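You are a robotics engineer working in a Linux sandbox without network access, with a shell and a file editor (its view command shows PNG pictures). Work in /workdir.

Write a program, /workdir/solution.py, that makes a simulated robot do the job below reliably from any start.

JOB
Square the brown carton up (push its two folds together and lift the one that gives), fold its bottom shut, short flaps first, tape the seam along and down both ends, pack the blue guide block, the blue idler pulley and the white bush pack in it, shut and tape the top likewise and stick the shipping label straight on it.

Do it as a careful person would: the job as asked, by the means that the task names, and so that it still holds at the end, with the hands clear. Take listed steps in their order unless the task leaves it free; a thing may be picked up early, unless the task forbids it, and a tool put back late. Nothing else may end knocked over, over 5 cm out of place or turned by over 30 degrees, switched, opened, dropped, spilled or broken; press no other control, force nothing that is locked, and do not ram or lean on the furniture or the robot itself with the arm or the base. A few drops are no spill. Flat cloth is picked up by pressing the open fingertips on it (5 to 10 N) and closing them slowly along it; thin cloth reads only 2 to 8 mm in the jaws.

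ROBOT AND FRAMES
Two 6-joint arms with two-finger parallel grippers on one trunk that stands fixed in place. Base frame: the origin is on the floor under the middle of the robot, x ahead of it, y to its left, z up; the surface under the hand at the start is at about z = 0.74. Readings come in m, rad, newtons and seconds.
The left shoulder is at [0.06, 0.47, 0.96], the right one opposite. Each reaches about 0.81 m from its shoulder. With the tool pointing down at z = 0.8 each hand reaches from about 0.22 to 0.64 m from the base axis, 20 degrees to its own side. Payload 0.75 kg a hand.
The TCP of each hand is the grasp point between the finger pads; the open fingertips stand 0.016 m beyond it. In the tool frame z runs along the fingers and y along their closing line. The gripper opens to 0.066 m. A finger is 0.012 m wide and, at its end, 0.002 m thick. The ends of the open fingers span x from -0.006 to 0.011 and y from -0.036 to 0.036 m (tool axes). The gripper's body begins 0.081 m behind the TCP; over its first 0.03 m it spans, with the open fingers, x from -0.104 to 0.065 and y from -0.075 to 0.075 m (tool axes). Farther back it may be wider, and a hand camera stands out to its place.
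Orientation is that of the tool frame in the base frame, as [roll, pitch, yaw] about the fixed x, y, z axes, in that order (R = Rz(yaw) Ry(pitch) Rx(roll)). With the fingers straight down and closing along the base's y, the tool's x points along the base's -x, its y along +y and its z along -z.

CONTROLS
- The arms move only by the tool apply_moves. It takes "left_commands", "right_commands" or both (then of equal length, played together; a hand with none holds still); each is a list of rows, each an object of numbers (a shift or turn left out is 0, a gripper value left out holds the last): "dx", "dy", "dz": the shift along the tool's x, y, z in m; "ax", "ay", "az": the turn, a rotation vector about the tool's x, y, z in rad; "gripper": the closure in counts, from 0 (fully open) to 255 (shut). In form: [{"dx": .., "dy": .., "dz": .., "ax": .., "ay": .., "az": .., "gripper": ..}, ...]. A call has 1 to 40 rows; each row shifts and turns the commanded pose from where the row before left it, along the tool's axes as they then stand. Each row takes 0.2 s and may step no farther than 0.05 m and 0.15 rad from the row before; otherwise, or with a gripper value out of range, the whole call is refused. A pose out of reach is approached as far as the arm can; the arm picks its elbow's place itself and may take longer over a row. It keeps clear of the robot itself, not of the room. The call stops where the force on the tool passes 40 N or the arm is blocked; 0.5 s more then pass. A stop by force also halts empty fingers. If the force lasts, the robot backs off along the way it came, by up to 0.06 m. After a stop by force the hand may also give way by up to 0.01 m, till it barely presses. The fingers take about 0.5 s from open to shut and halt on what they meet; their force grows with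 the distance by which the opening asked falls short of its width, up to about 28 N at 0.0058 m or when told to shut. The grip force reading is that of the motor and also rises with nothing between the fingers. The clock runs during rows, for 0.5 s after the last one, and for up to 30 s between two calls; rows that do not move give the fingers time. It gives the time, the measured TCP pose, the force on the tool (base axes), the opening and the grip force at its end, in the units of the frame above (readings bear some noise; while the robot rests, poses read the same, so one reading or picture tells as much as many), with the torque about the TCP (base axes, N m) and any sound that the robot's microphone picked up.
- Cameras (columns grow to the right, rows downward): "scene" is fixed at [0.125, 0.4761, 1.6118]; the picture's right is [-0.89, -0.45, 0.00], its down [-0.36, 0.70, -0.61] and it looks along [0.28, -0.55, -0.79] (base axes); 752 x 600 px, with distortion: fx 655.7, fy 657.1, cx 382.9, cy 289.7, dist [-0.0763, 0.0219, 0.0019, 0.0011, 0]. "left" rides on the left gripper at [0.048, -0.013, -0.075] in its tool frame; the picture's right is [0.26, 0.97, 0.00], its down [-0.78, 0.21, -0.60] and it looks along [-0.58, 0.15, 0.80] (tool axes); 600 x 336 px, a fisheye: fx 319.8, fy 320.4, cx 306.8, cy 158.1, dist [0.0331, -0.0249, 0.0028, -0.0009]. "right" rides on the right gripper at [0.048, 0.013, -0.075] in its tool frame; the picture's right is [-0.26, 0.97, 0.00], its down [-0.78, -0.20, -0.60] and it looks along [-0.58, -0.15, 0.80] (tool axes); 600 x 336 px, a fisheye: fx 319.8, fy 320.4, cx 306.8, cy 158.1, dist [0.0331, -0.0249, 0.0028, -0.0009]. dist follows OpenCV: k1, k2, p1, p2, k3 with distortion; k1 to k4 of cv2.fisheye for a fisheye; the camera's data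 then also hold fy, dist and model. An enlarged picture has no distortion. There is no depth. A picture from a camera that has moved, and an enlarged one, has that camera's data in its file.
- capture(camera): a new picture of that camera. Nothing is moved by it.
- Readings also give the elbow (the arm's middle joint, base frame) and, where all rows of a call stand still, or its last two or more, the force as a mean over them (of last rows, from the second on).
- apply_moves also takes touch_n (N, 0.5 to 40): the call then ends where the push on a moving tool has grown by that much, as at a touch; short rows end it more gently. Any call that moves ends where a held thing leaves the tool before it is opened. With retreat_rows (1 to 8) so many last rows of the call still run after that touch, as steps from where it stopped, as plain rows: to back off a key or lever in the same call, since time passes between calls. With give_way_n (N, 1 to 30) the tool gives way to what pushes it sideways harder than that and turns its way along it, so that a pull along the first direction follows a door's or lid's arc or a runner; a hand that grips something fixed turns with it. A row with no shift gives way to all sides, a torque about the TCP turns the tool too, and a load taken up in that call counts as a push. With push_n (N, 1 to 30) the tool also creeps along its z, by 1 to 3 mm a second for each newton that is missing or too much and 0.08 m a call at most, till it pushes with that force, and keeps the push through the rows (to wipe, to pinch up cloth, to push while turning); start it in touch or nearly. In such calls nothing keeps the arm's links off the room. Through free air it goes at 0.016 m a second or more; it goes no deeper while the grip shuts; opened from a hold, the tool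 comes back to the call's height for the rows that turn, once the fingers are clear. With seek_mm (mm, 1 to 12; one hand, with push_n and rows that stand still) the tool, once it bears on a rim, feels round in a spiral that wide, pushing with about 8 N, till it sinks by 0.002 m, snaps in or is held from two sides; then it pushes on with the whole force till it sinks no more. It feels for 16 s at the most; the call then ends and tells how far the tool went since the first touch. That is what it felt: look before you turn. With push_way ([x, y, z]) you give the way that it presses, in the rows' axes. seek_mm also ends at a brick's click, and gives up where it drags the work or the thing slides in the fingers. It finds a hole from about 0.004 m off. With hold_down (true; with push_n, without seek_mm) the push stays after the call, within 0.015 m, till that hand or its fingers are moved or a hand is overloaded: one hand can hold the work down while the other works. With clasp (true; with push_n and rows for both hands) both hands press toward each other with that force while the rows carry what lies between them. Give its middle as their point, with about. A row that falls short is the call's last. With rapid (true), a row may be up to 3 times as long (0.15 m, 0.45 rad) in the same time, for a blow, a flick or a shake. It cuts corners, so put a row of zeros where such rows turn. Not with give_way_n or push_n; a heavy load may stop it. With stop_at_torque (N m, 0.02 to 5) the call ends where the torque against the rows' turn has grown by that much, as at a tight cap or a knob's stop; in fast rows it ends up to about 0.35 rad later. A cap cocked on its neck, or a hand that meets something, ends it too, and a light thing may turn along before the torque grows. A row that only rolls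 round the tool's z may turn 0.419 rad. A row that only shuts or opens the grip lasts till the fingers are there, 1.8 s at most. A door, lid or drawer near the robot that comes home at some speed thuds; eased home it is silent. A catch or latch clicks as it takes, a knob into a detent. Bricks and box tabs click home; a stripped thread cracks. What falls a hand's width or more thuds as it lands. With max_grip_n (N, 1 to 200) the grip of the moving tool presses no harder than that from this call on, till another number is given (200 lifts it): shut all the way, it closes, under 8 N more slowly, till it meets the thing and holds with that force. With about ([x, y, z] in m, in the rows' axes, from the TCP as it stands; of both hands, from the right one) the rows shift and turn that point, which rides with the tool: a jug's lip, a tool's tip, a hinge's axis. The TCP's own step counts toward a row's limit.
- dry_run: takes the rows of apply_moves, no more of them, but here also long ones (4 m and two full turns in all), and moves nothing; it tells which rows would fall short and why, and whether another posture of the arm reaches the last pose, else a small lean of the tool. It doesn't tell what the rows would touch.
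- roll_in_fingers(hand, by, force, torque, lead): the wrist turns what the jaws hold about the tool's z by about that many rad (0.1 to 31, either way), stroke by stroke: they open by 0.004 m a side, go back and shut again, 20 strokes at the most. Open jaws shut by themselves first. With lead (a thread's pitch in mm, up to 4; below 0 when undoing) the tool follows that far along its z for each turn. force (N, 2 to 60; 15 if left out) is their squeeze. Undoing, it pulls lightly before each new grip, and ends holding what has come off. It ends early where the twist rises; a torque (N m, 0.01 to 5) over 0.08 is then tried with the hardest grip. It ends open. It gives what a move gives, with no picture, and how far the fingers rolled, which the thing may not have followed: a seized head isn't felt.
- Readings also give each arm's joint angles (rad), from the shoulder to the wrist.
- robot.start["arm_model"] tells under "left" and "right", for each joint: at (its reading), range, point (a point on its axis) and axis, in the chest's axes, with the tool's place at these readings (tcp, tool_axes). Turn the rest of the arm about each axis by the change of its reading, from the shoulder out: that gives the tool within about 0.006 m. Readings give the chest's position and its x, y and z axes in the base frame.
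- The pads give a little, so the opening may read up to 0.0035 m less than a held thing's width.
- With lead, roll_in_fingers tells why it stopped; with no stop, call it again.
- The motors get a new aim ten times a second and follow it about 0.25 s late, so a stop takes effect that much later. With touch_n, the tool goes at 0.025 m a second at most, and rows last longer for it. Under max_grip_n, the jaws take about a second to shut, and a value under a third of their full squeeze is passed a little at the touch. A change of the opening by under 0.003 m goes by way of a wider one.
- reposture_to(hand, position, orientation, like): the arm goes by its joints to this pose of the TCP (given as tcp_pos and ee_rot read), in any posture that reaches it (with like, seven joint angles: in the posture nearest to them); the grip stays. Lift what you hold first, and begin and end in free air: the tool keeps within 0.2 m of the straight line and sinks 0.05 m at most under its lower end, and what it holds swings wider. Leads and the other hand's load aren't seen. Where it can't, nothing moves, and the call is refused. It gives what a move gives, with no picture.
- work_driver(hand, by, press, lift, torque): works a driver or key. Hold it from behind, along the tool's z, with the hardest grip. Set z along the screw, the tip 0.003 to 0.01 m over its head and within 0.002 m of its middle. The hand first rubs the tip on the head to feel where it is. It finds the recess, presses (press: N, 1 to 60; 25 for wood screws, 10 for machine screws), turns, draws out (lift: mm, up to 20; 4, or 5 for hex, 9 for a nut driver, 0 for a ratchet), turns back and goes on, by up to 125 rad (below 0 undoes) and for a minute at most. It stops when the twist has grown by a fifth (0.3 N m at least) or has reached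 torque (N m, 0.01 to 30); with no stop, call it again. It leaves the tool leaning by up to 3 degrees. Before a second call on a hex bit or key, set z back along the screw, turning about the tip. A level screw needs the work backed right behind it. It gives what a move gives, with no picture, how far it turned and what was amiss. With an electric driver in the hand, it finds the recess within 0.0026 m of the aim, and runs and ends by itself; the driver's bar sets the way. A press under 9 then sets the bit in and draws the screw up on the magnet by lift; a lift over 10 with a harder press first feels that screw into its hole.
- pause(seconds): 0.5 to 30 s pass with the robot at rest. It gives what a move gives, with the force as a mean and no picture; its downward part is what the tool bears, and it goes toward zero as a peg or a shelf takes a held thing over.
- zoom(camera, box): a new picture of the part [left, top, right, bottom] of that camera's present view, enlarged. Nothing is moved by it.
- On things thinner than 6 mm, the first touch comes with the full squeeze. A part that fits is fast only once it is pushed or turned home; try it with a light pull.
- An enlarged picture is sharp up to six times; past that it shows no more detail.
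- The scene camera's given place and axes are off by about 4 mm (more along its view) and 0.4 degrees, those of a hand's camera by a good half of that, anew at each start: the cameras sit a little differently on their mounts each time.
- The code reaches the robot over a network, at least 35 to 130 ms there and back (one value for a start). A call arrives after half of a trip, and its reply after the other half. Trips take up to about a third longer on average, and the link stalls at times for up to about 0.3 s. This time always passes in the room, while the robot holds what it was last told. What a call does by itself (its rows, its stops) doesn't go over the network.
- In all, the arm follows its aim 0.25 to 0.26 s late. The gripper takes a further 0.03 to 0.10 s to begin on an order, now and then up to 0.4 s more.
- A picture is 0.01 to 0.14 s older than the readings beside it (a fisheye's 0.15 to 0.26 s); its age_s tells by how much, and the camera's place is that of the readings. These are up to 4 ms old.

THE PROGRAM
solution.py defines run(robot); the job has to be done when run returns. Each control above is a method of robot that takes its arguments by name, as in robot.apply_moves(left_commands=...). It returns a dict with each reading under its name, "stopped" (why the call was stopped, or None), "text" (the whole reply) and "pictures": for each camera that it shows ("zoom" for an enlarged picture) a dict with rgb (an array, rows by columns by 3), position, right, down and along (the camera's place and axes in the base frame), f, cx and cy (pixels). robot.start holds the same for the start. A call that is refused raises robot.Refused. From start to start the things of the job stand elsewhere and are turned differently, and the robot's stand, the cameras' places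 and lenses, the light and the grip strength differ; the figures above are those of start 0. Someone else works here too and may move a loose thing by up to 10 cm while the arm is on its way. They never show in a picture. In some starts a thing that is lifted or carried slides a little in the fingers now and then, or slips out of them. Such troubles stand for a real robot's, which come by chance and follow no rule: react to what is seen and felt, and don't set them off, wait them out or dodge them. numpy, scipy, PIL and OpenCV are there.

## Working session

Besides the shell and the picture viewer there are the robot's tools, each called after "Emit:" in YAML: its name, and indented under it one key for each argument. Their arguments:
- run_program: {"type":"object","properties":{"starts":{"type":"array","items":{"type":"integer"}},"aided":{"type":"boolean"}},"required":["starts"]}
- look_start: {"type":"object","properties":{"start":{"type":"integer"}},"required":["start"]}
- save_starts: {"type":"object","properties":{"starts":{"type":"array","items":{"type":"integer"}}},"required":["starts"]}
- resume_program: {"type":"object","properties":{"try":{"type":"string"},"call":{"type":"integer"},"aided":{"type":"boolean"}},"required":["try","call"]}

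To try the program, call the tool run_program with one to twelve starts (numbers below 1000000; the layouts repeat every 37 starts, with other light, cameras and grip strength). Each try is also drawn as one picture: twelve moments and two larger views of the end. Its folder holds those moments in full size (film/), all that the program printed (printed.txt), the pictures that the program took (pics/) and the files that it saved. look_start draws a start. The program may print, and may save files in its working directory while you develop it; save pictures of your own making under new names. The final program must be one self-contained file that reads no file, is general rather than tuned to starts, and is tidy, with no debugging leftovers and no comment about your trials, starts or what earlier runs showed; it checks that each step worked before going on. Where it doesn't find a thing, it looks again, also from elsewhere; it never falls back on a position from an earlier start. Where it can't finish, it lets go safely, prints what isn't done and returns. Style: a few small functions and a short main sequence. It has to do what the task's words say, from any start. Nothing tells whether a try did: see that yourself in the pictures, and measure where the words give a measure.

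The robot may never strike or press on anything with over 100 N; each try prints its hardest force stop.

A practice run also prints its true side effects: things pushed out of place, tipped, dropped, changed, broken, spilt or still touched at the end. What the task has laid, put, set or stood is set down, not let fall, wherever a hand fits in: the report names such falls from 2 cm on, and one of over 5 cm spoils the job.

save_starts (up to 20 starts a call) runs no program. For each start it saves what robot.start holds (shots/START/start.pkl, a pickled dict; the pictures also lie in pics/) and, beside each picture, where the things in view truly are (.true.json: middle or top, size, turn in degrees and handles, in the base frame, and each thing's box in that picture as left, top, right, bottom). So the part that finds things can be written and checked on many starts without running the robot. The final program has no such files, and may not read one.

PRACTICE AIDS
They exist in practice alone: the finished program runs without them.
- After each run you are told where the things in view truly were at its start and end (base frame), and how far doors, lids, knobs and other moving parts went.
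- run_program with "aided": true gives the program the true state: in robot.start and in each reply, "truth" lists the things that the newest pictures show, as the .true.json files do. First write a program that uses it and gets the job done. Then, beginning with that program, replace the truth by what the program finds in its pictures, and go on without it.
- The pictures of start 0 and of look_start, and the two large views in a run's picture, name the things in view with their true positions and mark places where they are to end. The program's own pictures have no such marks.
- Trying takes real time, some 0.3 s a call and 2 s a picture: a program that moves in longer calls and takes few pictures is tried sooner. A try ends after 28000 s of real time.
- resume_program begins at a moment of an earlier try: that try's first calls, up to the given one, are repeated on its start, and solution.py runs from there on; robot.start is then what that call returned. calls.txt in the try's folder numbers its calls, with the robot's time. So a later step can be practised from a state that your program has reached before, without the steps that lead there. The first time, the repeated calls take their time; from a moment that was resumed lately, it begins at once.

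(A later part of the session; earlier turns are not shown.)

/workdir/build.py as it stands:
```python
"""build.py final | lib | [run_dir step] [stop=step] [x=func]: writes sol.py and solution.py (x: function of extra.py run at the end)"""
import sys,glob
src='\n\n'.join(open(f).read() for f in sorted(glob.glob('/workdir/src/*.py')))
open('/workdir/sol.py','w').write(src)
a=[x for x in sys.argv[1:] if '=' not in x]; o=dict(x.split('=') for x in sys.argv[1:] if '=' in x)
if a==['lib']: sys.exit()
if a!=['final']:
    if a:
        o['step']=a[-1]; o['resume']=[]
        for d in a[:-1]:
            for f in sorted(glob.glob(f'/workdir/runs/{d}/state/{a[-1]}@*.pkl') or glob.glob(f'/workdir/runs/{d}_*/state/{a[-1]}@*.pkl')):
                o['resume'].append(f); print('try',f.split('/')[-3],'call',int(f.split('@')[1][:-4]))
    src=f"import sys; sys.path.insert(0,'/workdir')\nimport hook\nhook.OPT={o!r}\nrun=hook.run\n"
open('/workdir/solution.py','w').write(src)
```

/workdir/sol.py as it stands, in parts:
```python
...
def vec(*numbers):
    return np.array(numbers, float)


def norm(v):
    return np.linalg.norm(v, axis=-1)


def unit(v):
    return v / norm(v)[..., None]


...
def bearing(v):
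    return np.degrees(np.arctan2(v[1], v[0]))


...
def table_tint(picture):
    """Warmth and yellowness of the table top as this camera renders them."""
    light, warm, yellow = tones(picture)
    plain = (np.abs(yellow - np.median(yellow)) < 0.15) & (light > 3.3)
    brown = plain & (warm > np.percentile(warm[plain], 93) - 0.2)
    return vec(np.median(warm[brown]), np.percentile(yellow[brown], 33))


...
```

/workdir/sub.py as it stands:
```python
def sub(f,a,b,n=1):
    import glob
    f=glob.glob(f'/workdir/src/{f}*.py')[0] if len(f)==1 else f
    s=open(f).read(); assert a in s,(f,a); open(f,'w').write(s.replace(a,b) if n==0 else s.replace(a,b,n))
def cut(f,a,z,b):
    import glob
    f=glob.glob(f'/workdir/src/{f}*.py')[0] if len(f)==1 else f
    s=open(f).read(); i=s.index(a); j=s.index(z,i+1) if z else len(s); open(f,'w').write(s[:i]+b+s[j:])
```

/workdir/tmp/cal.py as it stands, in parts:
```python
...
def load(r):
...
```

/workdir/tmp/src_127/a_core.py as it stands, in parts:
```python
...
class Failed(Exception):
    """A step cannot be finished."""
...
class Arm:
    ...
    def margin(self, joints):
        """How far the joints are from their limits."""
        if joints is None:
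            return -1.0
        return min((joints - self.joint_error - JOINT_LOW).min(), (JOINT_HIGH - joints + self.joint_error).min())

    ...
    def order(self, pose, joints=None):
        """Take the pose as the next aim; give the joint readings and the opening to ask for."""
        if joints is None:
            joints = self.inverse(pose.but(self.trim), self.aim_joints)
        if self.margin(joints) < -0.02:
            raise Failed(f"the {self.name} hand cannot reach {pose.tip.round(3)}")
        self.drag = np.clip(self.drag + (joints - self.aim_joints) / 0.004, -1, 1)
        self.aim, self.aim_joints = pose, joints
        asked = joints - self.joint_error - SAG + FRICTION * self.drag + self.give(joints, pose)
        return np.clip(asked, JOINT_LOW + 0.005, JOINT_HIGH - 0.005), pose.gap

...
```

Emit:
save_starts:
  starts: [1020,1021,1022,1023,1024,1025,1026,1027,1028,1029,1030,1031,1032,1033,1034,1035,1036,1037,1038,1039]

```text
shots/1020: start.pkl, pics/000_scene.true.json, pics/000_right.true.json, pics/000_left.true.json
shots/1021: start.pkl, pics/000_scene.true.json, pics/000_right.true.json, pics/000_left.true.json
shots/1022: start.pkl, pics/000_scene.true.json, pics/000_right.true.json, pics/000_left.true.json
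shots/1023: start.pkl, pics/000_scene.true.json, pics/000_right.true.json, pics/000_left.true.json
shots/1024: start.pkl, pics/000_scene.true.json, pics/000_right.true.json, pics/000_left.true.json
shots/1025: start.pkl, pics/000_scene.true.json, pics/000_right.true.json, pics/000_left.true.json
shots/1026: start.pkl, pics/000_scene.true.json, pics/000_right.true.json, pics/000_left.true.json
shots/1027: start.pkl, pics/000_scene.true.json, pics/000_right.true.json, pics/000_left.true.json
shots/1028: start.pkl, pics/000_scene.true.json, pics/000_right.true.json, pics/000_left.true.json
shots/1029: start.pkl, pics/000_scene.true.json, pics/000_right.true.json, pics/000_left.true.json
shots/1030: start.pkl, pics/000_scene.true.json, pics/000_right.true.json, pics/000_left.true.json
shots/1031: start.pkl, pics/000_scene.true.json, pics/000_right.true.json, pics/000_left.true.json
shots/1032: start.pkl, pics/000_scene.true.json, pics/000_right.true.json, pics/000_left.true.json
shots/1033: start.pkl, pics/000_scene.true.json, pics/000_right.true.json, pics/000_left.true.json
shots/1034: start.pkl, pics/000_scene.true.json, pics/000_right.true.json, pics/000_left.true.json
shots/1035: start.pkl, pics/000_scene.true.json, pics/000_right.true.json, pics/000_left.true.json
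shots/1036: start.pkl, pics/000_scene.true.json, pics/000_right.true.json, pics/000_left.true.json
shots/1037: start.pkl, pics/000_scene.true.json, pics/000_right.true.json, pics/000_left.true.json
shots/1038: start.pkl, pics/000_scene.true.json, pics/000_right.true.json, pics/000_left.true.json
shots/1039: start.pkl, pics/000_scene.true.json, pics/000_right.true.json, pics/000_left.true.json
```

Emit:
save_starts:
  starts: [1040,1041,1042,1043,1044,1045,1046,1047,1048,1049,1050,1051,1052,1053,1054,1055,1056,1057,1058,1059]

```text
shots/1040: start.pkl, pics/000_scene.true.json, pics/000_right.true.json, pics/000_left.true.json
shots/1041: start.pkl, pics/000_scene.true.json, pics/000_right.true.json, pics/000_left.true.json
shots/1042: start.pkl, pics/000_scene.true.json, pics/000_right.true.json, pics/000_left.true.json
shots/1043: start.pkl, pics/000_scene.true.json, pics/000_right.true.json, pics/000_left.true.json
shots/1044: start.pkl, pics/000_scene.true.json, pics/000_right.true.json, pics/000_left.true.json
shots/1045: start.pkl, pics/000_scene.true.json, pics/000_right.true.json, pics/000_left.true.json
shots/1046: start.pkl, pics/000_scene.true.json, pics/000_right.true.json, pics/000_left.true.json
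shots/1047: start.pkl, pics/000_scene.true.json, pics/000_right.true.json, pics/000_left.true.json
shots/1048: start.pkl, pics/000_scene.true.json, pics/000_right.true.json, pics/000_left.true.json
shots/1049: start.pkl, pics/000_scene.true.json, pics/000_right.true.json, pics/000_left.true.json
shots/1050: start.pkl, pics/000_scene.true.json, pics/000_right.true.json, pics/000_left.true.json
shots/1051: start.pkl, pics/000_scene.true.json, pics/000_right.true.json, pics/000_left.true.json
shots/1052: start.pkl, pics/000_scene.true.json, pics/000_right.true.json, pics/000_left.true.json
shots/1053: start.pkl, pics/000_scene.true.json, pics/000_right.true.json, pics/000_left.true.json
shots/1054: start.pkl, pics/000_scene.true.json, pics/000_right.true.json, pics/000_left.true.json
shots/1055: start.pkl, pics/000_scene.true.json, pics/000_right.true.json, pics/000_left.true.json
shots/1056: start.pkl, pics/000_scene.true.json, pics/000_right.true.json, pics/000_left.true.json
shots/1057: start.pkl, pics/000_scene.true.json, pics/000_right.true.json, pics/000_left.true.json
shots/1058: start.pkl, pics/000_scene.true.json, pics/000_right.true.json, pics/000_left.true.json
shots/1059: start.pkl, pics/000_scene.true.json, pics/000_right.true.json, pics/000_left.true.json
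```

Emit:
save_starts:
  starts: [1060,1061,1062,1063,1064,1065,1066,1067,1068,1069,1070,1071,1072,1073,1074,1075,1076,1077,1078,1079]

```text
shots/1060: start.pkl, pics/000_scene.true.json, pics/000_right.true.json, pics/000_left.true.json
shots/1061: start.pkl, pics/000_scene.true.json, pics/000_right.true.json, pics/000_left.true.json
shots/1062: start.pkl, pics/000_scene.true.json, pics/000_right.true.json, pics/000_left.true.json
shots/1063: start.pkl, pics/000_scene.true.json, pics/000_right.true.json, pics/000_left.true.json
shots/1064: start.pkl, pics/000_scene.true.json, pics/000_right.true.json, pics/000_left.true.json
shots/1065: start.pkl, pics/000_scene.true.json, pics/000_right.true.json, pics/000_left.true.json
shots/1066: start.pkl, pics/000_scene.true.json, pics/000_right.true.json, pics/000_left.true.json
shots/1067: start.pkl, pics/000_scene.true.json, pics/000_right.true.json, pics/000_left.true.json
shots/1068: start.pkl, pics/000_scene.true.json, pics/000_right.true.json, pics/000_left.true.json
shots/1069: start.pkl, pics/000_scene.true.json, pics/000_right.true.json, pics/000_left.true.json
shots/1070: start.pkl, pics/000_scene.true.json, pics/000_right.true.json, pics/000_left.true.json
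shots/1071: start.pkl, pics/000_scene.true.json, pics/000_right.true.json, pics/000_left.true.json
shots/1072: start.pkl, pics/000_scene.true.json, pics/000_right.true.json, pics/000_left.true.json
shots/1073: start.pkl, pics/000_scene.true.json, pics/000_right.true.json, pics/000_left.true.json
shots/1074: start.pkl, pics/000_scene.true.json, pics/000_right.true.json, pics/000_left.true.json
shots/1075: start.pkl, pics/000_scene.true.json, pics/000_right.true.json, pics/000_left.true.json
shots/1076: start.pkl, pics/000_scene.true.json, pics/000_right.true.json, pics/000_left.true.json
shots/1077: start.pkl, pics/000_scene.true.json, pics/000_right.true.json, pics/000_left.true.json
shots/1078: start.pkl, pics/000_scene.true.json, pics/000_right.true.json, pics/000_left.true.json
shots/1079: start.pkl, pics/000_scene.true.json, pics/000_right.true.json, pics/000_left.true.json
```

Emit:
save_starts:
  starts: [1080,1081,1082,1083,1084,1085,1086,1087,1088,1089,1090,1091,1092,1093,1094,1095,1096,1097,1098,1099]

```text
shots/1080: start.pkl, pics/000_scene.true.json, pics/000_right.true.json, pics/000_left.true.json
shots/1081: start.pkl, pics/000_scene.true.json, pics/000_right.true.json, pics/000_left.true.json
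shots/1082: start.pkl, pics/000_scene.true.json, pics/000_right.true.json, pics/000_left.true.json
shots/1083: start.pkl, pics/000_scene.true.json, pics/000_right.true.json, pics/000_left.true.json
shots/1084: start.pkl, pics/000_scene.true.json, pics/000_right.true.json, pics/000_left.true.json
shots/1085: start.pkl, pics/000_scene.true.json, pics/000_right.true.json, pics/000_left.true.json
shots/1086: start.pkl, pics/000_scene.true.json, pics/000_right.true.json, pics/000_left.true.json
shots/1087: start.pkl, pics/000_scene.true.json, pics/000_right.true.json, pics/000_left.true.json
shots/1088: start.pkl, pics/000_scene.true.json, pics/000_right.true.json, pics/000_left.true.json
shots/1089: start.pkl, pics/000_scene.true.json, pics/000_right.true.json, pics/000_left.true.json
shots/1090: start.pkl, pics/000_scene.true.json, pics/000_right.true.json, pics/000_left.true.json
shots/1091: start.pkl, pics/000_scene.true.json, pics/000_right.true.json, pics/000_left.true.json
shots/1092: start.pkl, pics/000_scene.true.json, pics/000_right.true.json, pics/000_left.true.json
shots/1093: start.pkl, pics/000_scene.true.json, pics/000_right.true.json, pics/000_left.true.json
shots/1094: start.pkl, pics/000_scene.true.json, pics/000_right.true.json, pics/000_left.true.json
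shots/1095: start.pkl, pics/000_scene.true.json, pics/000_right.true.json, pics/000_left.true.json
shots/1096: start.pkl, pics/000_scene.true.json, pics/000_right.true.json, pics/000_left.true.json
shots/1097: start.pkl, pics/000_scene.true.json, pics/000_right.true.json, pics/000_left.true.json
shots/1098: start.pkl, pics/000_scene.true.json, pics/000_right.true.json, pics/000_left.true.json
shots/1099: start.pkl, pics/000_scene.true.json, pics/000_right.true.json, pics/000_left.true.json
```

```bash
cd /workdir; cat > tmp/e.py <<'E'
import sys; sys.path.insert(0,'/workdir')
from sub import *
sub('a','        if self.margin(joints) < -0.02:\n            raise Failed(f"the {self.name} hand cannot reach','        if self.margin(joints) < min(self.margin(self.joints), 0) - 0.02:\n            raise Failed(f"the {self.name} hand cannot reach')
E
python3 tmp/e.py; python3 build.py; python3 - <<'E'
import pickle
s=pickle.load(open('/workdir/shots/170/start.pkl','rb')); print(str(s['arm_model']['left'])[:900])
E
sed -n '/^class Rig/,/def travel/p' src/a_core.py
```

```text
{'at': [1.02713, 0.9725, 0.0, 0.2803, 0.00297, 1.9073, 1.02067], 'range': [[-3.05433, 3.05433], [-1.81514, 1.22173], [0.0, 0.0], [0.03491, 3.10669], [-3.05433, 3.05433], [-1.8326, 2.19911], [-3.05433, 3.05433]], 'point': [[0.06, 0.47, -0.0481], [0.06, 0.47, 0.0], [0.06, 0.47, 0.0], [0.2056, 0.2292, 0.1198], [0.3039, 0.0666, 0.1823], [0.353, -0.0147, 0.2136], [0.3517, -0.0132, 0.1089]], 'axis': [[0.0, 0.0, -1.0], [0.8558, 0.5173, 0.0], [0.0, 0.0, 0.0], [0.8558, 0.5173, 0.0], [-0.4914, 0.8129, -0.3128], [0.8563, 0.5165, -0.0028], [0.0119, -0.0143, 0.9998]], 'slides': [False, False, False, False, False, False, False], 'tcp': [0.3507, -0.0118, 0.0139], 'tool_axes': [[-0.9999, 0.0065, 0.0112], [0.0066, 0.9999, 0.0143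], [-0.0111, 0.0143, -0.9998]]}
class Rig:
    """Both arms, moved together. A plan maps each arm that moves to its waypoints."""

    def __init__(self, robot):
        self.robot = robot
        self.left, self.right = self.arms = Arm("left", 1, robot.start), Arm("right", -1, robot.start)
        self.heard = ""

    def other(self, arm):
        return self.right if arm is self.left else self.left

    def call(self, control, **arguments):
        reply = getattr(self.robot, control)(**arguments)
        if "left_tcp_pos" in reply:
            for arm in self.arms:
                arm.read(reply)
        self.heard += str(reply.get("heard", ""))
        return reply

    def ran_on(self, reply, moved):
        """Whether a move ran without a stop. A stop slackens both arms, so a resting one presses anew."""
        if reply["stopped"]:
            pressing = {arm: [arm.aim] for arm in self.arms if arm not in moved and arm.aim.push.any()}
            for arm in self.arms:
                arm.forget_aim()
            if pressing:
                self.move(pressing)
        return not reply["stopped"]

    def send(self, steps):
        """One call of apply_moves; say whether it ran to its end."""
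        reply = self.call("apply_moves", **{arm.name + "_commands": [arm.row(*step) for step in own]
                                            for arm, own in steps.items()})
        short = {key.split()[0]: int(re.search(r"\d+", text)[0]) for key, text in reply.items() if "out of reach" in key}
        if short:
            for arm, own in steps.items():
                arm.halt_at(*own[min(short.values()) - 1], arm.name in short)
        return self.ran_on(reply, steps) and not short

    def play(self, orders):
        """Cut the arms' orders into rows and send them; say whether they ran to the end."""
        steps = {arm: [(arm.sent_joints, arm.sent_gap)] for arm in orders}
        for index in range(max(map(len, orders.values()), default=0)):
            now = {arm: (steps[arm][-1][0], *own[min(index, len(own) - 1)]) for arm, own in orders.items()}
            count = max(arm.rows_needed(start, joints) for arm, (start, joints, _) in now.items())
            for arm, (start, joints, gap) in now.items():
                steps[arm] += [(between, gap) for between in np.linspace(start, joints, count + 1)[1:]]
        for first in range(1, max(map(len, steps.values()), default=0), ROWS_PER_CALL):
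            if not self.send({arm: own[first:first + ROWS_PER_CALL] for arm, own in steps.items()}):
                return False
        for arm in orders:
            arm.aim_joints = arm.inverse(arm.forward(arm.aim_joints), arm.joints)
        return True

    def move(self, plan):
        """Go in straight lines through the waypoints, the arms in step with each other."""
        orders = {arm: [] for arm in plan}
        for index in range(max(map(len, plan.values()))):
            legs = {arm: (arm.aim, poses[min(index, len(poses) - 1)]) for arm, poses in plan.items()}
            count = max(start.rows_to(goal) for start, goal in legs.values())
            for arm, (start, goal) in legs.items():
                orders[arm] += [arm.order(start.towards(goal, (row + 1) / count)) for row in range(count)]
        return self.play(orders)

    def reposture(self, arm, joints, gap):
        """Go by the joints to these readings; rows cannot take the wrist through straight."""
        pose = arm.tcp(joints)
        try:
            reply = self.call("reposture_to", hand=arm.name, position=pose.tip.tolist(),
                              orientation=Rotation.from_matrix(pose.axes).as_euler("xyz").tolist(),
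                              like=np.insert(arm.mirror * joints, 2, 0).tolist())
        except self.robot.Refused:
            return self.play({arm: [(joints, gap)]})
        arm.forget_sent()
        return self.ran_on(reply, [arm])

    def travel(self, plan, over):
```

```bash
cd /workdir; cat > tmp/scan.py <<'E'
import sys; sys.path.insert(0,'/workdir')
from sol import *
import pickle,glob
np.set_printoptions(precision=2,suppress=True,linewidth=200)
A={}
for f in glob.glob('shots/*/start.pkl'):
    s=pickle.load(open(f,'rb')); p=s['pictures']; e=vec(*p['scene']['position']); d={}
    d['lel'],d['rel']=s['left_joint angles'][3],s['right_joint angles'][3]
    d['az']=bearing(vec(.45,-.15,0)-e); d['el']=np.degrees(np.arcsin(unit(e-vec(.45,-.15,.74))[2])); d['px']=p['scene']['f']/norm(e-vec(.45,-.15,.74))
    d['shoulder']=min(norm(np.linspace(e,vec(.38,-.1,.83),80)-vec(.06,y,z)).min() for y in (.47,-.47) for z in (.96,1.1,1.25))
    d['warm'],d['yel']=table_tint(p['scene'])
    for c in p:
        g=p[c]['rgb'].astype(np.float32); d[c+'_lum']=np.median(g[...,1]); d[c+'_noise']=np.median(np.abs(g-cv2.GaussianBlur(g,(0,0),1)))
    d['hands']=norm(vec(*s['left_tcp_pos'])-s['right_tcp_pos']); d['z']=min(s['left_tcp_pos'][2],s['right_tcp_pos'][2])
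    A[int(f.split('/')[1])]=d
for k in d:
    o=sorted(A,key=lambda n:A[n][k]); print(k,*[f'{n}:{A[n][k]:.2f}' for n in o[:5]],'..',f'{A[o[len(o)//2]][k]:.2f}','..',*[f'{n}:{A[n][k]:.2f}' for n in o[-3:]])
E
python3 tmp/scan.py
```

```text
lel 170:0.28 22:0.61 1095:0.82 29:0.87 1065:0.94 .. 1.34 .. 1004:1.82 1058:1.87 1021:1.87
rel 1078:0.86 1041:0.89 1055:0.90 5:0.93 1083:0.93 .. 1.40 .. 1065:1.75 1095:1.77 1028:1.80
az 1007:-93.29 1081:-89.17 30:-84.27 1000:-83.10 1071:-82.53 .. 63.10 .. 1051:89.44 1092:90.04 1020:90.16
el 1013:33.65 1003:33.78 1064:35.01 1041:35.02 1071:35.51 .. 51.30 .. 1061:69.01 1095:72.71 1050:77.83
px 1012:401.35 1041:407.09 1040:415.53 29:425.62 1090:425.64 .. 638.06 .. 1015:762.72 1036:766.04 1086:784.08
shoulder 1064:0.12 1065:0.12 8:0.12 1013:0.13 1073:0.13 .. 0.25 .. 1098:0.40 1095:0.40 1007:0.41
warm 1063:0.29 1088:0.36 1079:0.41 1022:0.42 29:0.45 .. 0.61 .. 1004:0.75 1028:0.80 5:0.82
yel 1019:-0.08 33:-0.08 10:-0.07 1:-0.07 1000:-0.06 .. -0.00 .. 1082:0.06 1010:0.06 1038:0.07
scene_lum 1043:37.00 1095:39.00 1096:40.00 1071:40.00 12:41.00 .. 51.00 .. 1041:71.00 29:73.00 13:78.00
scene_noise 29:0.42 1028:0.44 1058:0.44 1050:0.45 1073:0.46 .. 0.79 .. 1076:1.44 12:1.44 1049:1.45
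right_lum 1048:36.00 29:47.00 31:47.00 1039:53.00 1095:54.00 .. 66.00 .. 1052:83.00 1071:85.00 1005:87.00
right_noise 1039:0.46 1009:0.47 1034:0.47 36:0.47 1050:0.48 .. 0.76 .. 6:1.42 1:1.47 1042:1.47
left_lum 1097:47.00 1011:47.00 1089:49.00 1094:49.00 0:50.00 .. 61.00 .. 1068:85.00 1058:89.00 1021:115.00
left_noise 34:0.44 6:0.45 29:0.45 1097:0.46 0:0.46 .. 0.74 .. 1072:1.44 4:1.44 1005:1.45
hands 1024:0.20 1082:0.21 1093:0.22 1037:0.22 1087:0.23 .. 0.31 .. 1021:0.92 1058:0.94 1068:0.96
z 1058:0.94 1021:0.94 1088:0.95 1050:0.95 10:0.95 .. 1.00 .. 31:1.07 1061:1.07 1024:1.07
```

Emit:
run_program:
  starts: [170,1064,1065,1013,1073,1063,1095,1050,1012,1058,1048,1038]
  aided: true

```text
start 170: the program ran to its end; ended at 1345 s after 556 calls; force stops 0; side effects: none; picture: runs/137_start170/film.png
truly, at the start (base frame, m): brown carton middle [0.483, -0.27, 0.742], turned -101.0 degrees; blue guide block middle [0.423, -0.068, 0.754], turned -90.0 degrees; brown carton inside top [0.439, -0.262, 0.828], turned -101.0 degrees; blue idler pulley middle [0.286, -0.126, 0.753], turned -55.0 degrees; white bush pack middle [0.298, 0.075, 0.755], turned -11.0 degrees; shipping label middle [0.504, 0.071, 0.815], turned -92.0 degrees; brown carton back wall middle [0.451, -0.437, 0.752], turned to 178.0 degrees (shut 90.0, open 0.0); brown carton back bottom flap middle [0.359, -0.419, 0.752], turned to 0.0 degrees (shut 90.0, open 0.0); brown carton back top flap middle [0.543, -0.455, 0.752], turned to 0.0 degrees (shut 90.0, open 0.0); label feeder middle [0.53, 0.07, 0.777], turned -92.0 degrees; brown carton front bottom flap middle [0.391, -0.252, 0.742], turned to 0.0 degrees (shut 90.0, open 0.0); brown carton left wall middle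 [0.49, -0.236, 0.749], turned to 2.0 degrees (shut 90.0, open 0.0); brown carton front top flap middle [0.575, -0.288, 0.742], turned to 0.0 degrees (shut 90.0, open 0.0); brown carton left bottom flap middle [0.402, -0.218, 0.749], turned to 0.0 degrees (shut 90.0, open 0.0); brown carton left top flap middle [0.578, -0.253, 0.749], turned to 0.0 degrees (shut 90.0, open 0.0); leaflet middle [0.723, -0.323, 0.873], turned -105.0 degrees
truly, at the end (base frame, m): brown carton middle [0.463, -0.105, 0.792], turned -53.0 degrees; shipping label middle [0.422, -0.135, 0.845], turned -142.0 degrees; red tape gun middle [0.374, -0.676, 0.769], turned 35.0 degrees
truly, parts that move: brown carton back wall turns from 90 (shut) to 0 (open) degrees: 178 at the start, 45 to 178 on the way, 91.2 at the end; brown carton back bottom flap turns from 90 (shut) to 0 (open) degrees: 0 at the start, 0 to 90.5 on the way, 90 at the end; brown carton back top flap turns from 90 (shut) to 0 (open) degrees: 0 at the start, -3.2 to 90.3 on the way, 90 at the end; brown carton front bottom flap turns from 90 (shut) to 0 (open) degrees: 0 at the start, 0 to 90.3 on the way, 90 at the end; brown carton left wall turns from 90 (shut) to 0 (open) degrees: 2 at the start, 2 to 135 on the way, 88.8 at the end; brown carton front top flap turns from 90 (shut) to 0 (open) degrees: 0 at the start, -0.4 to 90.4 on the way, 90.3 at the end; brown carton left bottom flap turns from 90 (shut) to 0 (open) degrees: 0 at the start, 0 to 150.9 on the way, 89.7 at the end; brown carton left top flap turns from 90 (shut) to 0 (open) degrees: 0 at the start, 0 to 150.6 on the way, 91.8 at the end
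RETRY step 2 call 108: the left hand cannot reach [ 0.384 -0.072  0.871]
DONE 1344s call 556 C? 395,-159,792 y37 up90 p0 w89

start 1064: the program ran to its end; ended at 1268 s after 500 calls; force stops 0; side effects: none; picture: runs/137_start1064/film.png
truly, at the start (base frame, m): brown carton middle [0.47, -0.065, 0.742], turned -90.0 degrees; blue guide block middle [0.462, 0.149, 0.754], turned -105.0 degrees; brown carton inside top [0.425, -0.065, 0.828], turned -90.0 degrees; blue idler pulley middle [0.32, 0.203, 0.753], turned 163.0 degrees; white bush pack middle [0.494, 0.301, 0.755], turned -134.0 degrees; shipping label middle [0.585, 0.17, 0.815], turned -90.0 degrees; label feeder middle [0.611, 0.17, 0.777], turned -90.0 degrees; brown carton left bottom flap middle [0.38, -0.03, 0.749], turned to 0.0 degrees (shut 90.0, open 0.0); brown carton left wall middle [0.47, -0.03, 0.749], turned to 2.0 degrees (shut 90.0, open 0.0); brown carton front bottom flap middle [0.376, -0.065, 0.742], turned to 0.0 degrees (shut 90.0, open 0.0); brown carton back bottom flap middle [0.376, -0.235, 0.752], turned to 0.0 degrees (shut 90.0, open 0.0); brown carton left top flap middle [0.56, -0.03, 0.749], turned to 0.0 degrees (shut 90.0, open 0.0); brown carton back wall middle [0.47, -0.235, 0.752], turned to 178.0 degrees (shut 90.0, open 0.0); brown carton front top flap middle [0.564, -0.065, 0.742], turned to 0.0 degrees (shut 90.0, open 0.0); brown carton back top flap middle [0.564, -0.235, 0.752], turned to 0.0 degrees (shut 90.0, open 0.0)
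truly, at the end (base frame, m): brown carton middle [0.465, -0.108, 0.792], turned -53.0 degrees; shipping label middle [0.433, -0.14, 0.845], turned -143.0 degrees; red tape gun middle [0.487, -0.483, 0.769], turned 9.0 degrees; brown carton right top flap middle [0.444, -0.225, 0.839], turned to 90.2 degrees (shut 90.0, open 0.0); brown carton right wall middle [0.471, -0.259, 0.792], turned to 88.8 degrees (shut 90.0, open 0.0); brown carton back top flap middle [0.363, -0.19, 0.843], turned to 90.0 degrees (shut 90.0, open 0.0); brown carton back wall middle [0.329, -0.216, 0.792], turned to 91.2 degrees (shut 90.0, open 0.0); brown carton front top flap middle [0.431, -0.135, 0.843], turned to 90.3 degrees (shut 90.0, open 0.0); brown carton left top flap middle [0.35, -0.099, 0.838], turned to 92.0 degrees (shut 90.0, open 0.0); brown carton left wall middle [0.323, -0.066, 0.792], turned to 88.8 degrees (shut 90.0, open 0.0)
truly, parts that move: brown carton left bottom flap turns from 90 (shut) to 0 (open) degrees: 0 at the start, 0 to 150.9 on the way, 89.7 at the end; brown carton left wall turns from 90 (shut) to 0 (open) degrees: 2 at the start, 2 to 135 on the way, 88.8 at the end; brown carton front bottom flap turns from 90 (shut) to 0 (open) degrees: 0 at the start, 0 to 90.3 on the way, 90 at the end; brown carton back bottom flap turns from 90 (shut) to 0 (open) degrees: 0 at the start, 0 to 90.4 on the way, 90 at the end; brown carton left top flap turns from 90 (shut) to 0 (open) degrees: 0 at the start, 0 to 151.1 on the way, 92 at the end; brown carton back wall turns from 90 (shut) to 0 (open) degrees: 178 at the start, 45 to 178 on the way, 91.2 at the end; brown carton front top flap turns from 90 (shut) to 0 (open) degrees: 0 at the start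, 0 to 90.4 on the way, 90.3 at the end; brown carton back top flap turns from 90 (shut) to 0 (open) degrees: 0 at the start, -0.5 to 90.3 on the way, 90 at the end
DONE 1268s call 500 C 397,-162,792 y37 up90 p-0 w89 bt90 ft90 lt92 rt90

start 1065: the program ran to its end; ended at 1395 s after 581 calls; force stops 0; side effects: none; picture: runs/137_start1065/film.png
truly, at the start (base frame, m): brown carton middle [0.402, -0.255, 0.742], turned -61.0 degrees; blue guide block middle [0.496, 0.026, 0.754], turned -53.0 degrees; brown carton inside top [0.363, -0.276, 0.828], turned -61.0 degrees; blue idler pulley middle [0.406, 0.129, 0.753], turned -1.0 degrees; white bush pack middle [0.51, 0.188, 0.755], turned -49.0 degrees; shipping label middle [0.656, -0.092, 0.815], turned -85.0 degrees; brown carton left bottom flap middle [0.306, -0.267, 0.749], turned to 0.0 degrees (shut 90.0, open 0.0); brown carton left wall middle [0.385, -0.224, 0.749], turned to 2.0 degrees (shut 90.0, open 0.0); brown carton front bottom flap middle [0.32, -0.3, 0.742], turned to 0.0 degrees (shut 90.0, open 0.0); brown carton left top flap middle [0.464, -0.181, 0.749], turned to 0.0 degrees (shut 90.0, open 0.0); brown carton front top flap middle [0.485, -0.21, 0.742], turned to 0.0 degrees (shut 90.0, open 0.0); brown carton back wall middle [0.484, -0.404, 0.752], turned to 178.0 degrees (shut 90.0, open 0.0); brown carton back bottom flap middle [0.401, -0.449, 0.752], turned to 0.0 degrees (shut 90.0, open 0.0); brown carton back top flap middle [0.566, -0.359, 0.752], turned to 0.0 degrees (shut 90.0, open 0.0); label feeder middle [0.682, -0.089, 0.777], turned -85.0 degrees
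truly, at the end (base frame, m): brown carton middle [0.43, -0.134, 0.792], turned -55.0 degrees; shipping label middle [0.398, -0.17, 0.845], turned 37.0 degrees; red tape gun middle [0.534, -0.611, 0.769], turned 26.0 degrees; brown carton right wall middle [0.43, -0.285, 0.792], turned to 88.8 degrees (shut 90.0, open 0.0); brown carton right top flap middle [0.405, -0.25, 0.839], turned to 90.2 degrees (shut 90.0, open 0.0); brown carton back top flap middle [0.325, -0.212, 0.843], turned to 90.1 degrees (shut 90.0, open 0.0); brown carton back wall middle [0.29, -0.237, 0.792], turned to 91.2 degrees (shut 90.0, open 0.0); brown carton front top flap middle [0.395, -0.159, 0.843], turned to 90.3 degrees (shut 90.0, open 0.0)
truly, parts that move: brown carton left bottom flap turns from 90 (shut) to 0 (open) degrees: 0 at the start, 0 to 150.9 on the way, 89.7 at the end; brown carton left wall turns from 90 (shut) to 0 (open) degrees: 2 at the start, 2 to 134.9 on the way, 88.8 at the end; brown carton front bottom flap turns from 90 (shut) to 0 (open) degrees: 0 at the start, 0 to 90.3 on the way, 90 at the end; brown carton left top flap turns from 90 (shut) to 0 (open) degrees: 0 at the start, 0 to 151.1 on the way, 92.1 at the end; brown carton front top flap turns from 90 (shut) to 0 (open) degrees: 0 at the start, -0.2 to 90.4 on the way, 90.3 at the end; brown carton back wall turns from 90 (shut) to 0 (open) degrees: 178 at the start, 45.1 to 178 on the way, 91.2 at the end; brown carton back bottom flap turns from 90 (shut) to 0 (open) degrees: 0 at the start, 0 to 90.5 on the way, 90 at the end; brown carton back top flap turns from 90 (shut) to 0 (open) degrees: 0 at the start, -2.1 to 90.3 on the way, 90.1 at the end
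DONE 1395s call 581 C 360,-185,792 y35 up90 p0 w89 bt90 ft90 rt90

start 1013: the program ran to its end; ended at 1273 s after 516 calls; force stops 0; side effects: none; picture: runs/137_start1013/film.png
truly, at the start (base frame, m): brown carton middle [0.42, -0.065, 0.742], turned -90.0 degrees; blue guide block middle [0.345, 0.125, 0.754], turned -87.0 degrees; brown carton inside top [0.375, -0.065, 0.828], turned -90.0 degrees; blue idler pulley middle [0.286, 0.278, 0.753], turned -169.0 degrees; white bush pack middle [0.446, 0.267, 0.755], turned -21.0 degrees; shipping label middle [0.535, 0.17, 0.815], turned -90.0 degrees; brown carton left bottom flap middle [0.33, -0.03, 0.749], turned to 0.0 degrees (shut 90.0, open 0.0); brown carton front bottom flap middle [0.326, -0.065, 0.742], turned to 0.0 degrees (shut 90.0, open 0.0); brown carton left wall middle [0.42, -0.03, 0.749], turned to 2.0 degrees (shut 90.0, open 0.0); brown carton back bottom flap middle [0.326, -0.235, 0.752], turned to 0.0 degrees (shut 90.0, open 0.0); brown carton back wall middle [0.42, -0.235, 0.752], turned to 178.0 degrees (shut 90.0, open 0.0); brown carton left top flap middle [0.51, -0.03, 0.749], turned to 0.0 degrees (shut 90.0, open 0.0); brown carton front top flap middle [0.514, -0.065, 0.742], turned to 0.0 degrees (shut 90.0, open 0.0); label feeder middle [0.561, 0.17, 0.777], turned -90.0 degrees; brown carton back top flap middle [0.514, -0.235, 0.752], turned to 0.0 degrees (shut 90.0, open 0.0)
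truly, at the end (base frame, m): brown carton middle [0.461, -0.096, 0.792], turned -52.0 degrees; shipping label middle [0.427, -0.129, 0.845], turned -143.0 degrees; red tape gun middle [0.434, -0.485, 0.769], turned 9.0 degrees; brown carton right top flap middle [0.443, -0.215, 0.836], turned to 93.5 degrees (shut 90.0, open 0.0); brown carton right wall middle [0.471, -0.248, 0.792], turned to 87.8 degrees (shut 90.0, open 0.0); brown carton back top flap middle [0.363, -0.182, 0.843], turned to 90.1 degrees (shut 90.0, open 0.0); brown carton back wall middle [0.329, -0.209, 0.792], turned to 92.2 degrees (shut 90.0, open 0.0); brown carton front top flap middle [0.427, -0.123, 0.843], turned to 90.3 degrees (shut 90.0, open 0.0); brown carton left top flap middle [0.347, -0.09, 0.838], turned to 92.0 degrees (shut 90.0, open 0.0); brown carton front bottom flap middle [0.427, -0.123, 0.742], turned to 90.0 degrees (shut 90.0, open 0.0)
truly, parts that move: brown carton left bottom flap turns from 90 (shut) to 0 (open) degrees: 0 at the start, 0 to 150.8 on the way, 89.7 at the end; brown carton front bottom flap turns from 90 (shut) to 0 (open) degrees: 0 at the start, 0 to 90.3 on the way, 90 at the end; brown carton left wall turns from 90 (shut) to 0 (open) degrees: 2 at the start, 2 to 135 on the way, 87.8 at the end; brown carton back bottom flap turns from 90 (shut) to 0 (open) degrees: 0 at the start, 0 to 90.4 on the way, 90 at the end; brown carton back wall turns from 90 (shut) to 0 (open) degrees: 178 at the start, 45 to 178 on the way, 92.2 at the end; brown carton left top flap turns from 90 (shut) to 0 (open) degrees: 0 at the start, 0 to 150.9 on the way, 92 at the end; brown carton front top flap turns from 90 (shut) to 0 (open) degrees: 0 at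 the start, -0.2 to 90.4 on the way, 90.3 at the end; brown carton back top flap turns from 90 (shut) to 0 (open) degrees: 0 at the start, -0.4 to 90.4 on the way, 90.1 at the end
DONE 1273s call 516 C 395,-153,792 y39 up90 p0 w88 bt90 fb90 ft90 lt92 rt93

start 1073: the program ran to its end; ended at 1300 s after 523 calls; force stops 1, the hardest at 40 N; side effects: none; picture: runs/137_start1073/film.png
truly, at the start (base frame, m): brown carton middle [0.42, -0.065, 0.742], turned -90.0 degrees; blue guide block middle [0.428, 0.128, 0.754], turned 54.0 degrees; brown carton inside top [0.375, -0.065, 0.828], turned -90.0 degrees; blue idler pulley middle [0.288, 0.258, 0.753], turned -99.0 degrees; white bush pack middle [0.464, 0.295, 0.755], turned 99.0 degrees; shipping label middle [0.535, 0.17, 0.815], turned -90.0 degrees; brown carton left bottom flap middle [0.33, -0.03, 0.749], turned to 0.0 degrees (shut 90.0, open 0.0); brown carton front bottom flap middle [0.326, -0.065, 0.742], turned to 0.0 degrees (shut 90.0, open 0.0); brown carton left wall middle [0.42, -0.03, 0.749], turned to 2.0 degrees (shut 90.0, open 0.0); label feeder middle [0.561, 0.17, 0.777], turned -90.0 degrees; brown carton back bottom flap middle [0.326, -0.235, 0.752], turned to 0.0 degrees (shut 90.0, open 0.0); brown carton back wall middle [0.42, -0.235, 0.752], turned to 178.0 degrees (shut 90.0, open 0.0); brown carton right bottom flap middle [0.33, -0.27, 0.745], turned to -0.0 degrees (shut 90.0, open 0.0); brown carton left top flap middle [0.51, -0.03, 0.749], turned to 0.0 degrees (shut 90.0, open 0.0); brown carton front top flap middle [0.514, -0.065, 0.742], turned to 0.0 degrees (shut 90.0, open 0.0); brown carton right wall middle [0.42, -0.27, 0.745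], turned to 2.0 degrees (shut 90.0, open 0.0)
truly, at the end (base frame, m): brown carton middle [0.461, -0.105, 0.792], turned -51.0 degrees; shipping label middle [0.426, -0.136, 0.845], turned -140.0 degrees; red tape gun middle [0.435, -0.483, 0.769], turned 9.0 degrees; brown carton right top flap middle [0.445, -0.224, 0.836], turned to 93.8 degrees (shut 90.0, open 0.0); brown carton right wall middle [0.473, -0.257, 0.792], turned to 88.1 degrees (shut 90.0, open 0.0); brown carton back top flap middle [0.364, -0.192, 0.843], turned to 90.1 degrees (shut 90.0, open 0.0); brown carton back wall middle [0.33, -0.219, 0.792], turned to 91.9 degrees (shut 90.0, open 0.0); brown carton front top flap middle [0.428, -0.133, 0.843], turned to 90.3 degrees (shut 90.0, open 0.0); brown carton left top flap middle [0.347, -0.101, 0.838], turned to 91.3 degrees (shut 90.0, open 0.0); brown carton left wall middle [0.318, -0.068, 0.792], turned to 88.1 degrees (shut 90.0, open 0.0)
truly, parts that move: brown carton left bottom flap turns from 90 (shut) to 0 (open) degrees: 0 at the start, 0 to 150 on the way, 89.8 at the end; brown carton front bottom flap turns from 90 (shut) to 0 (open) degrees: 0 at the start, 0 to 90.3 on the way, 90 at the end; brown carton left wall turns from 90 (shut) to 0 (open) degrees: 2 at the start, 2 to 135 on the way, 88.1 at the end; brown carton back bottom flap turns from 90 (shut) to 0 (open) degrees: 0 at the start, 0 to 90.4 on the way, 90 at the end; brown carton back wall turns from 90 (shut) to 0 (open) degrees: 178 at the start, 45 to 178 on the way, 91.9 at the end; brown carton right bottom flap turns from 90 (shut) to 0 (open) degrees: -0 at the start, -0 to 154.1 on the way, 89.7 at the end; brown carton left top flap turns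 from 90 (shut) to 0 (open) degrees: 0 at the start, 0 to 149.8 on the way, 91.3 at the end; brown carton front top flap turns from 90 (shut) to 0 (open) degrees: 0 at the start, -0.4 to 90.4 on the way, 90.3 at the end
  ! call 79 pick<clear_goods stopped in row 3 (left hand): the force on the tool passed its limit at 40 N {}
DONE 1300s call 523 C 395,-162,792 y39 up90 p0 w88 bb90 bt90 ft90 lt91 rt93

start 1063: the program ran to its end; ended at 1332 s after 526 calls; force stops 0; side effects: none; picture: runs/137_start1063/film.png
truly, at the start (base frame, m): brown carton middle [0.484, -0.131, 0.742], turned -94.0 degrees; blue guide block middle [0.373, 0.081, 0.754], turned -128.0 degrees; brown carton inside top [0.44, -0.128, 0.828], turned -94.0 degrees; blue idler pulley middle [0.542, 0.209, 0.753], turned -167.0 degrees; white bush pack middle [0.432, 0.253, 0.755], turned 55.0 degrees; shipping label middle [0.543, 0.094, 0.815], turned -111.0 degrees; label feeder middle [0.567, 0.085, 0.777], turned -111.0 degrees; brown carton left bottom flap middle [0.397, -0.089, 0.749], turned to 0.0 degrees (shut 90.0, open 0.0); brown carton front bottom flap middle [0.391, -0.124, 0.742], turned to 0.0 degrees (shut 90.0, open 0.0); brown carton left wall middle [0.487, -0.096, 0.749], turned to 2.0 degrees (shut 90.0, open 0.0); brown carton back bottom flap middle [0.378, -0.293, 0.752], turned to 0.0 degrees (shut 90.0, open 0.0); brown carton right bottom flap middle [0.379, -0.329, 0.745], turned to -0.0 degrees (shut 90.0, open 0.0); brown carton back wall middle [0.471, -0.301, 0.752], turned to 178.0 degrees (shut 90.0, open 0.0); brown carton left top flap middle [0.577, -0.103, 0.749], turned to 0.0 degrees (shut 90.0, open 0.0); brown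 carton front top flap middle [0.578, -0.138, 0.742], turned to 0.0 degrees (shut 90.0, open 0.0); brown carton right wall middle [0.468, -0.336, 0.745], turned to 2.0 degrees (shut 90.0, open 0.0)
truly, at the end (base frame, m): brown carton middle [0.464, -0.101, 0.792], turned -53.0 degrees; shipping label middle [0.433, -0.126, 0.845], turned -143.0 degrees; red tape gun middle [0.496, -0.564, 0.769], turned 4.0 degrees; brown carton right wall middle [0.468, -0.252, 0.792], turned to 88.8 degrees (shut 90.0, open 0.0); brown carton right top flap middle [0.442, -0.218, 0.839], turned to 90.0 degrees (shut 90.0, open 0.0); brown carton back top flap middle [0.361, -0.181, 0.843], turned to 90.1 degrees (shut 90.0, open 0.0); brown carton back wall middle [0.327, -0.207, 0.792], turned to 91.2 degrees (shut 90.0, open 0.0); brown carton front top flap middle [0.429, -0.127, 0.843], turned to 90.3 degrees (shut 90.0, open 0.0)
truly, parts that move: brown carton left bottom flap turns from 90 (shut) to 0 (open) degrees: 0 at the start, 0 to 151.3 on the way, 89.7 at the end; brown carton front bottom flap turns from 90 (shut) to 0 (open) degrees: 0 at the start, 0 to 90.3 on the way, 90 at the end; brown carton left wall turns from 90 (shut) to 0 (open) degrees: 2 at the start, 2 to 134.1 on the way, 88.8 at the end; brown carton back bottom flap turns from 90 (shut) to 0 (open) degrees: 0 at the start, 0 to 90.5 on the way, 90 at the end; brown carton right bottom flap turns from 90 (shut) to 0 (open) degrees: -0 at the start, -0 to 155.6 on the way, 89.7 at the end; brown carton back wall turns from 90 (shut) to 0 (open) degrees: 178 at the start, 45.9 to 178 on the way, 91.2 at the end; brown carton left top flap turns from 90 (shut) to 0 (open) degrees: 0 at the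 start, 0 to 150.9 on the way, 92 at the end; brown carton front top flap turns from 90 (shut) to 0 (open) degrees: 0 at the start, -0.5 to 90.4 on the way, 90.3 at the end
DONE 1332s call 526 C 395,-154,792 y37 up90 p0 w89 bt90 ft90 rt90

start 1095: the program ran to its end; ended at 1285 s after 552 calls; force stops 1, the hardest at 40 N; side effects: none; picture: runs/137_start1095/film.png
truly, at the start (base frame, m): brown carton middle [0.483, -0.27, 0.742], turned -101.0 degrees; blue guide block middle [0.423, -0.068, 0.754], turned -90.0 degrees; brown carton inside top [0.439, -0.262, 0.828], turned -101.0 degrees; blue idler pulley middle [0.286, -0.126, 0.753], turned -55.0 degrees; white bush pack middle [0.298, 0.075, 0.755], turned -11.0 degrees; shipping label middle [0.504, 0.071, 0.815], turned -92.0 degrees; brown carton back bottom flap middle [0.359, -0.419, 0.752], turned to 0.0 degrees (shut 90.0, open 0.0); brown carton back wall middle [0.451, -0.437, 0.752], turned to 178.0 degrees (shut 90.0, open 0.0); brown carton back top flap middle [0.543, -0.455, 0.752], turned to 0.0 degrees (shut 90.0, open 0.0); label feeder middle [0.53, 0.07, 0.777], turned -92.0 degrees; red tape gun middle [0.382, -0.686, 0.769], turned 28.0 degrees; brown carton front bottom flap middle [0.391, -0.252, 0.742], turned to 0.0 degrees (shut 90.0, open 0.0); brown carton left bottom flap middle [0.402, -0.218, 0.749], turned to 0.0 degrees (shut 90.0, open 0.0); brown carton left wall middle [0.49, -0.236, 0.749], turned to 2.0 degrees (shut 90.0, open 0.0); brown carton front top flap middle [0.575, -0.288, 0.742], turned to 0.0 degrees (shut 90.0, open 0.0); brown carton left top flap middle [0.578, -0.253, 0.749], turned to 0.0 degrees (shut 90.0,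 open 0.0)
truly, at the end (base frame, m): brown carton middle [0.466, -0.105, 0.792], turned -53.0 degrees; shipping label middle [0.427, -0.135, 0.845], turned -142.0 degrees; red tape gun middle [0.38, -0.687, 0.769], turned 38.0 degrees
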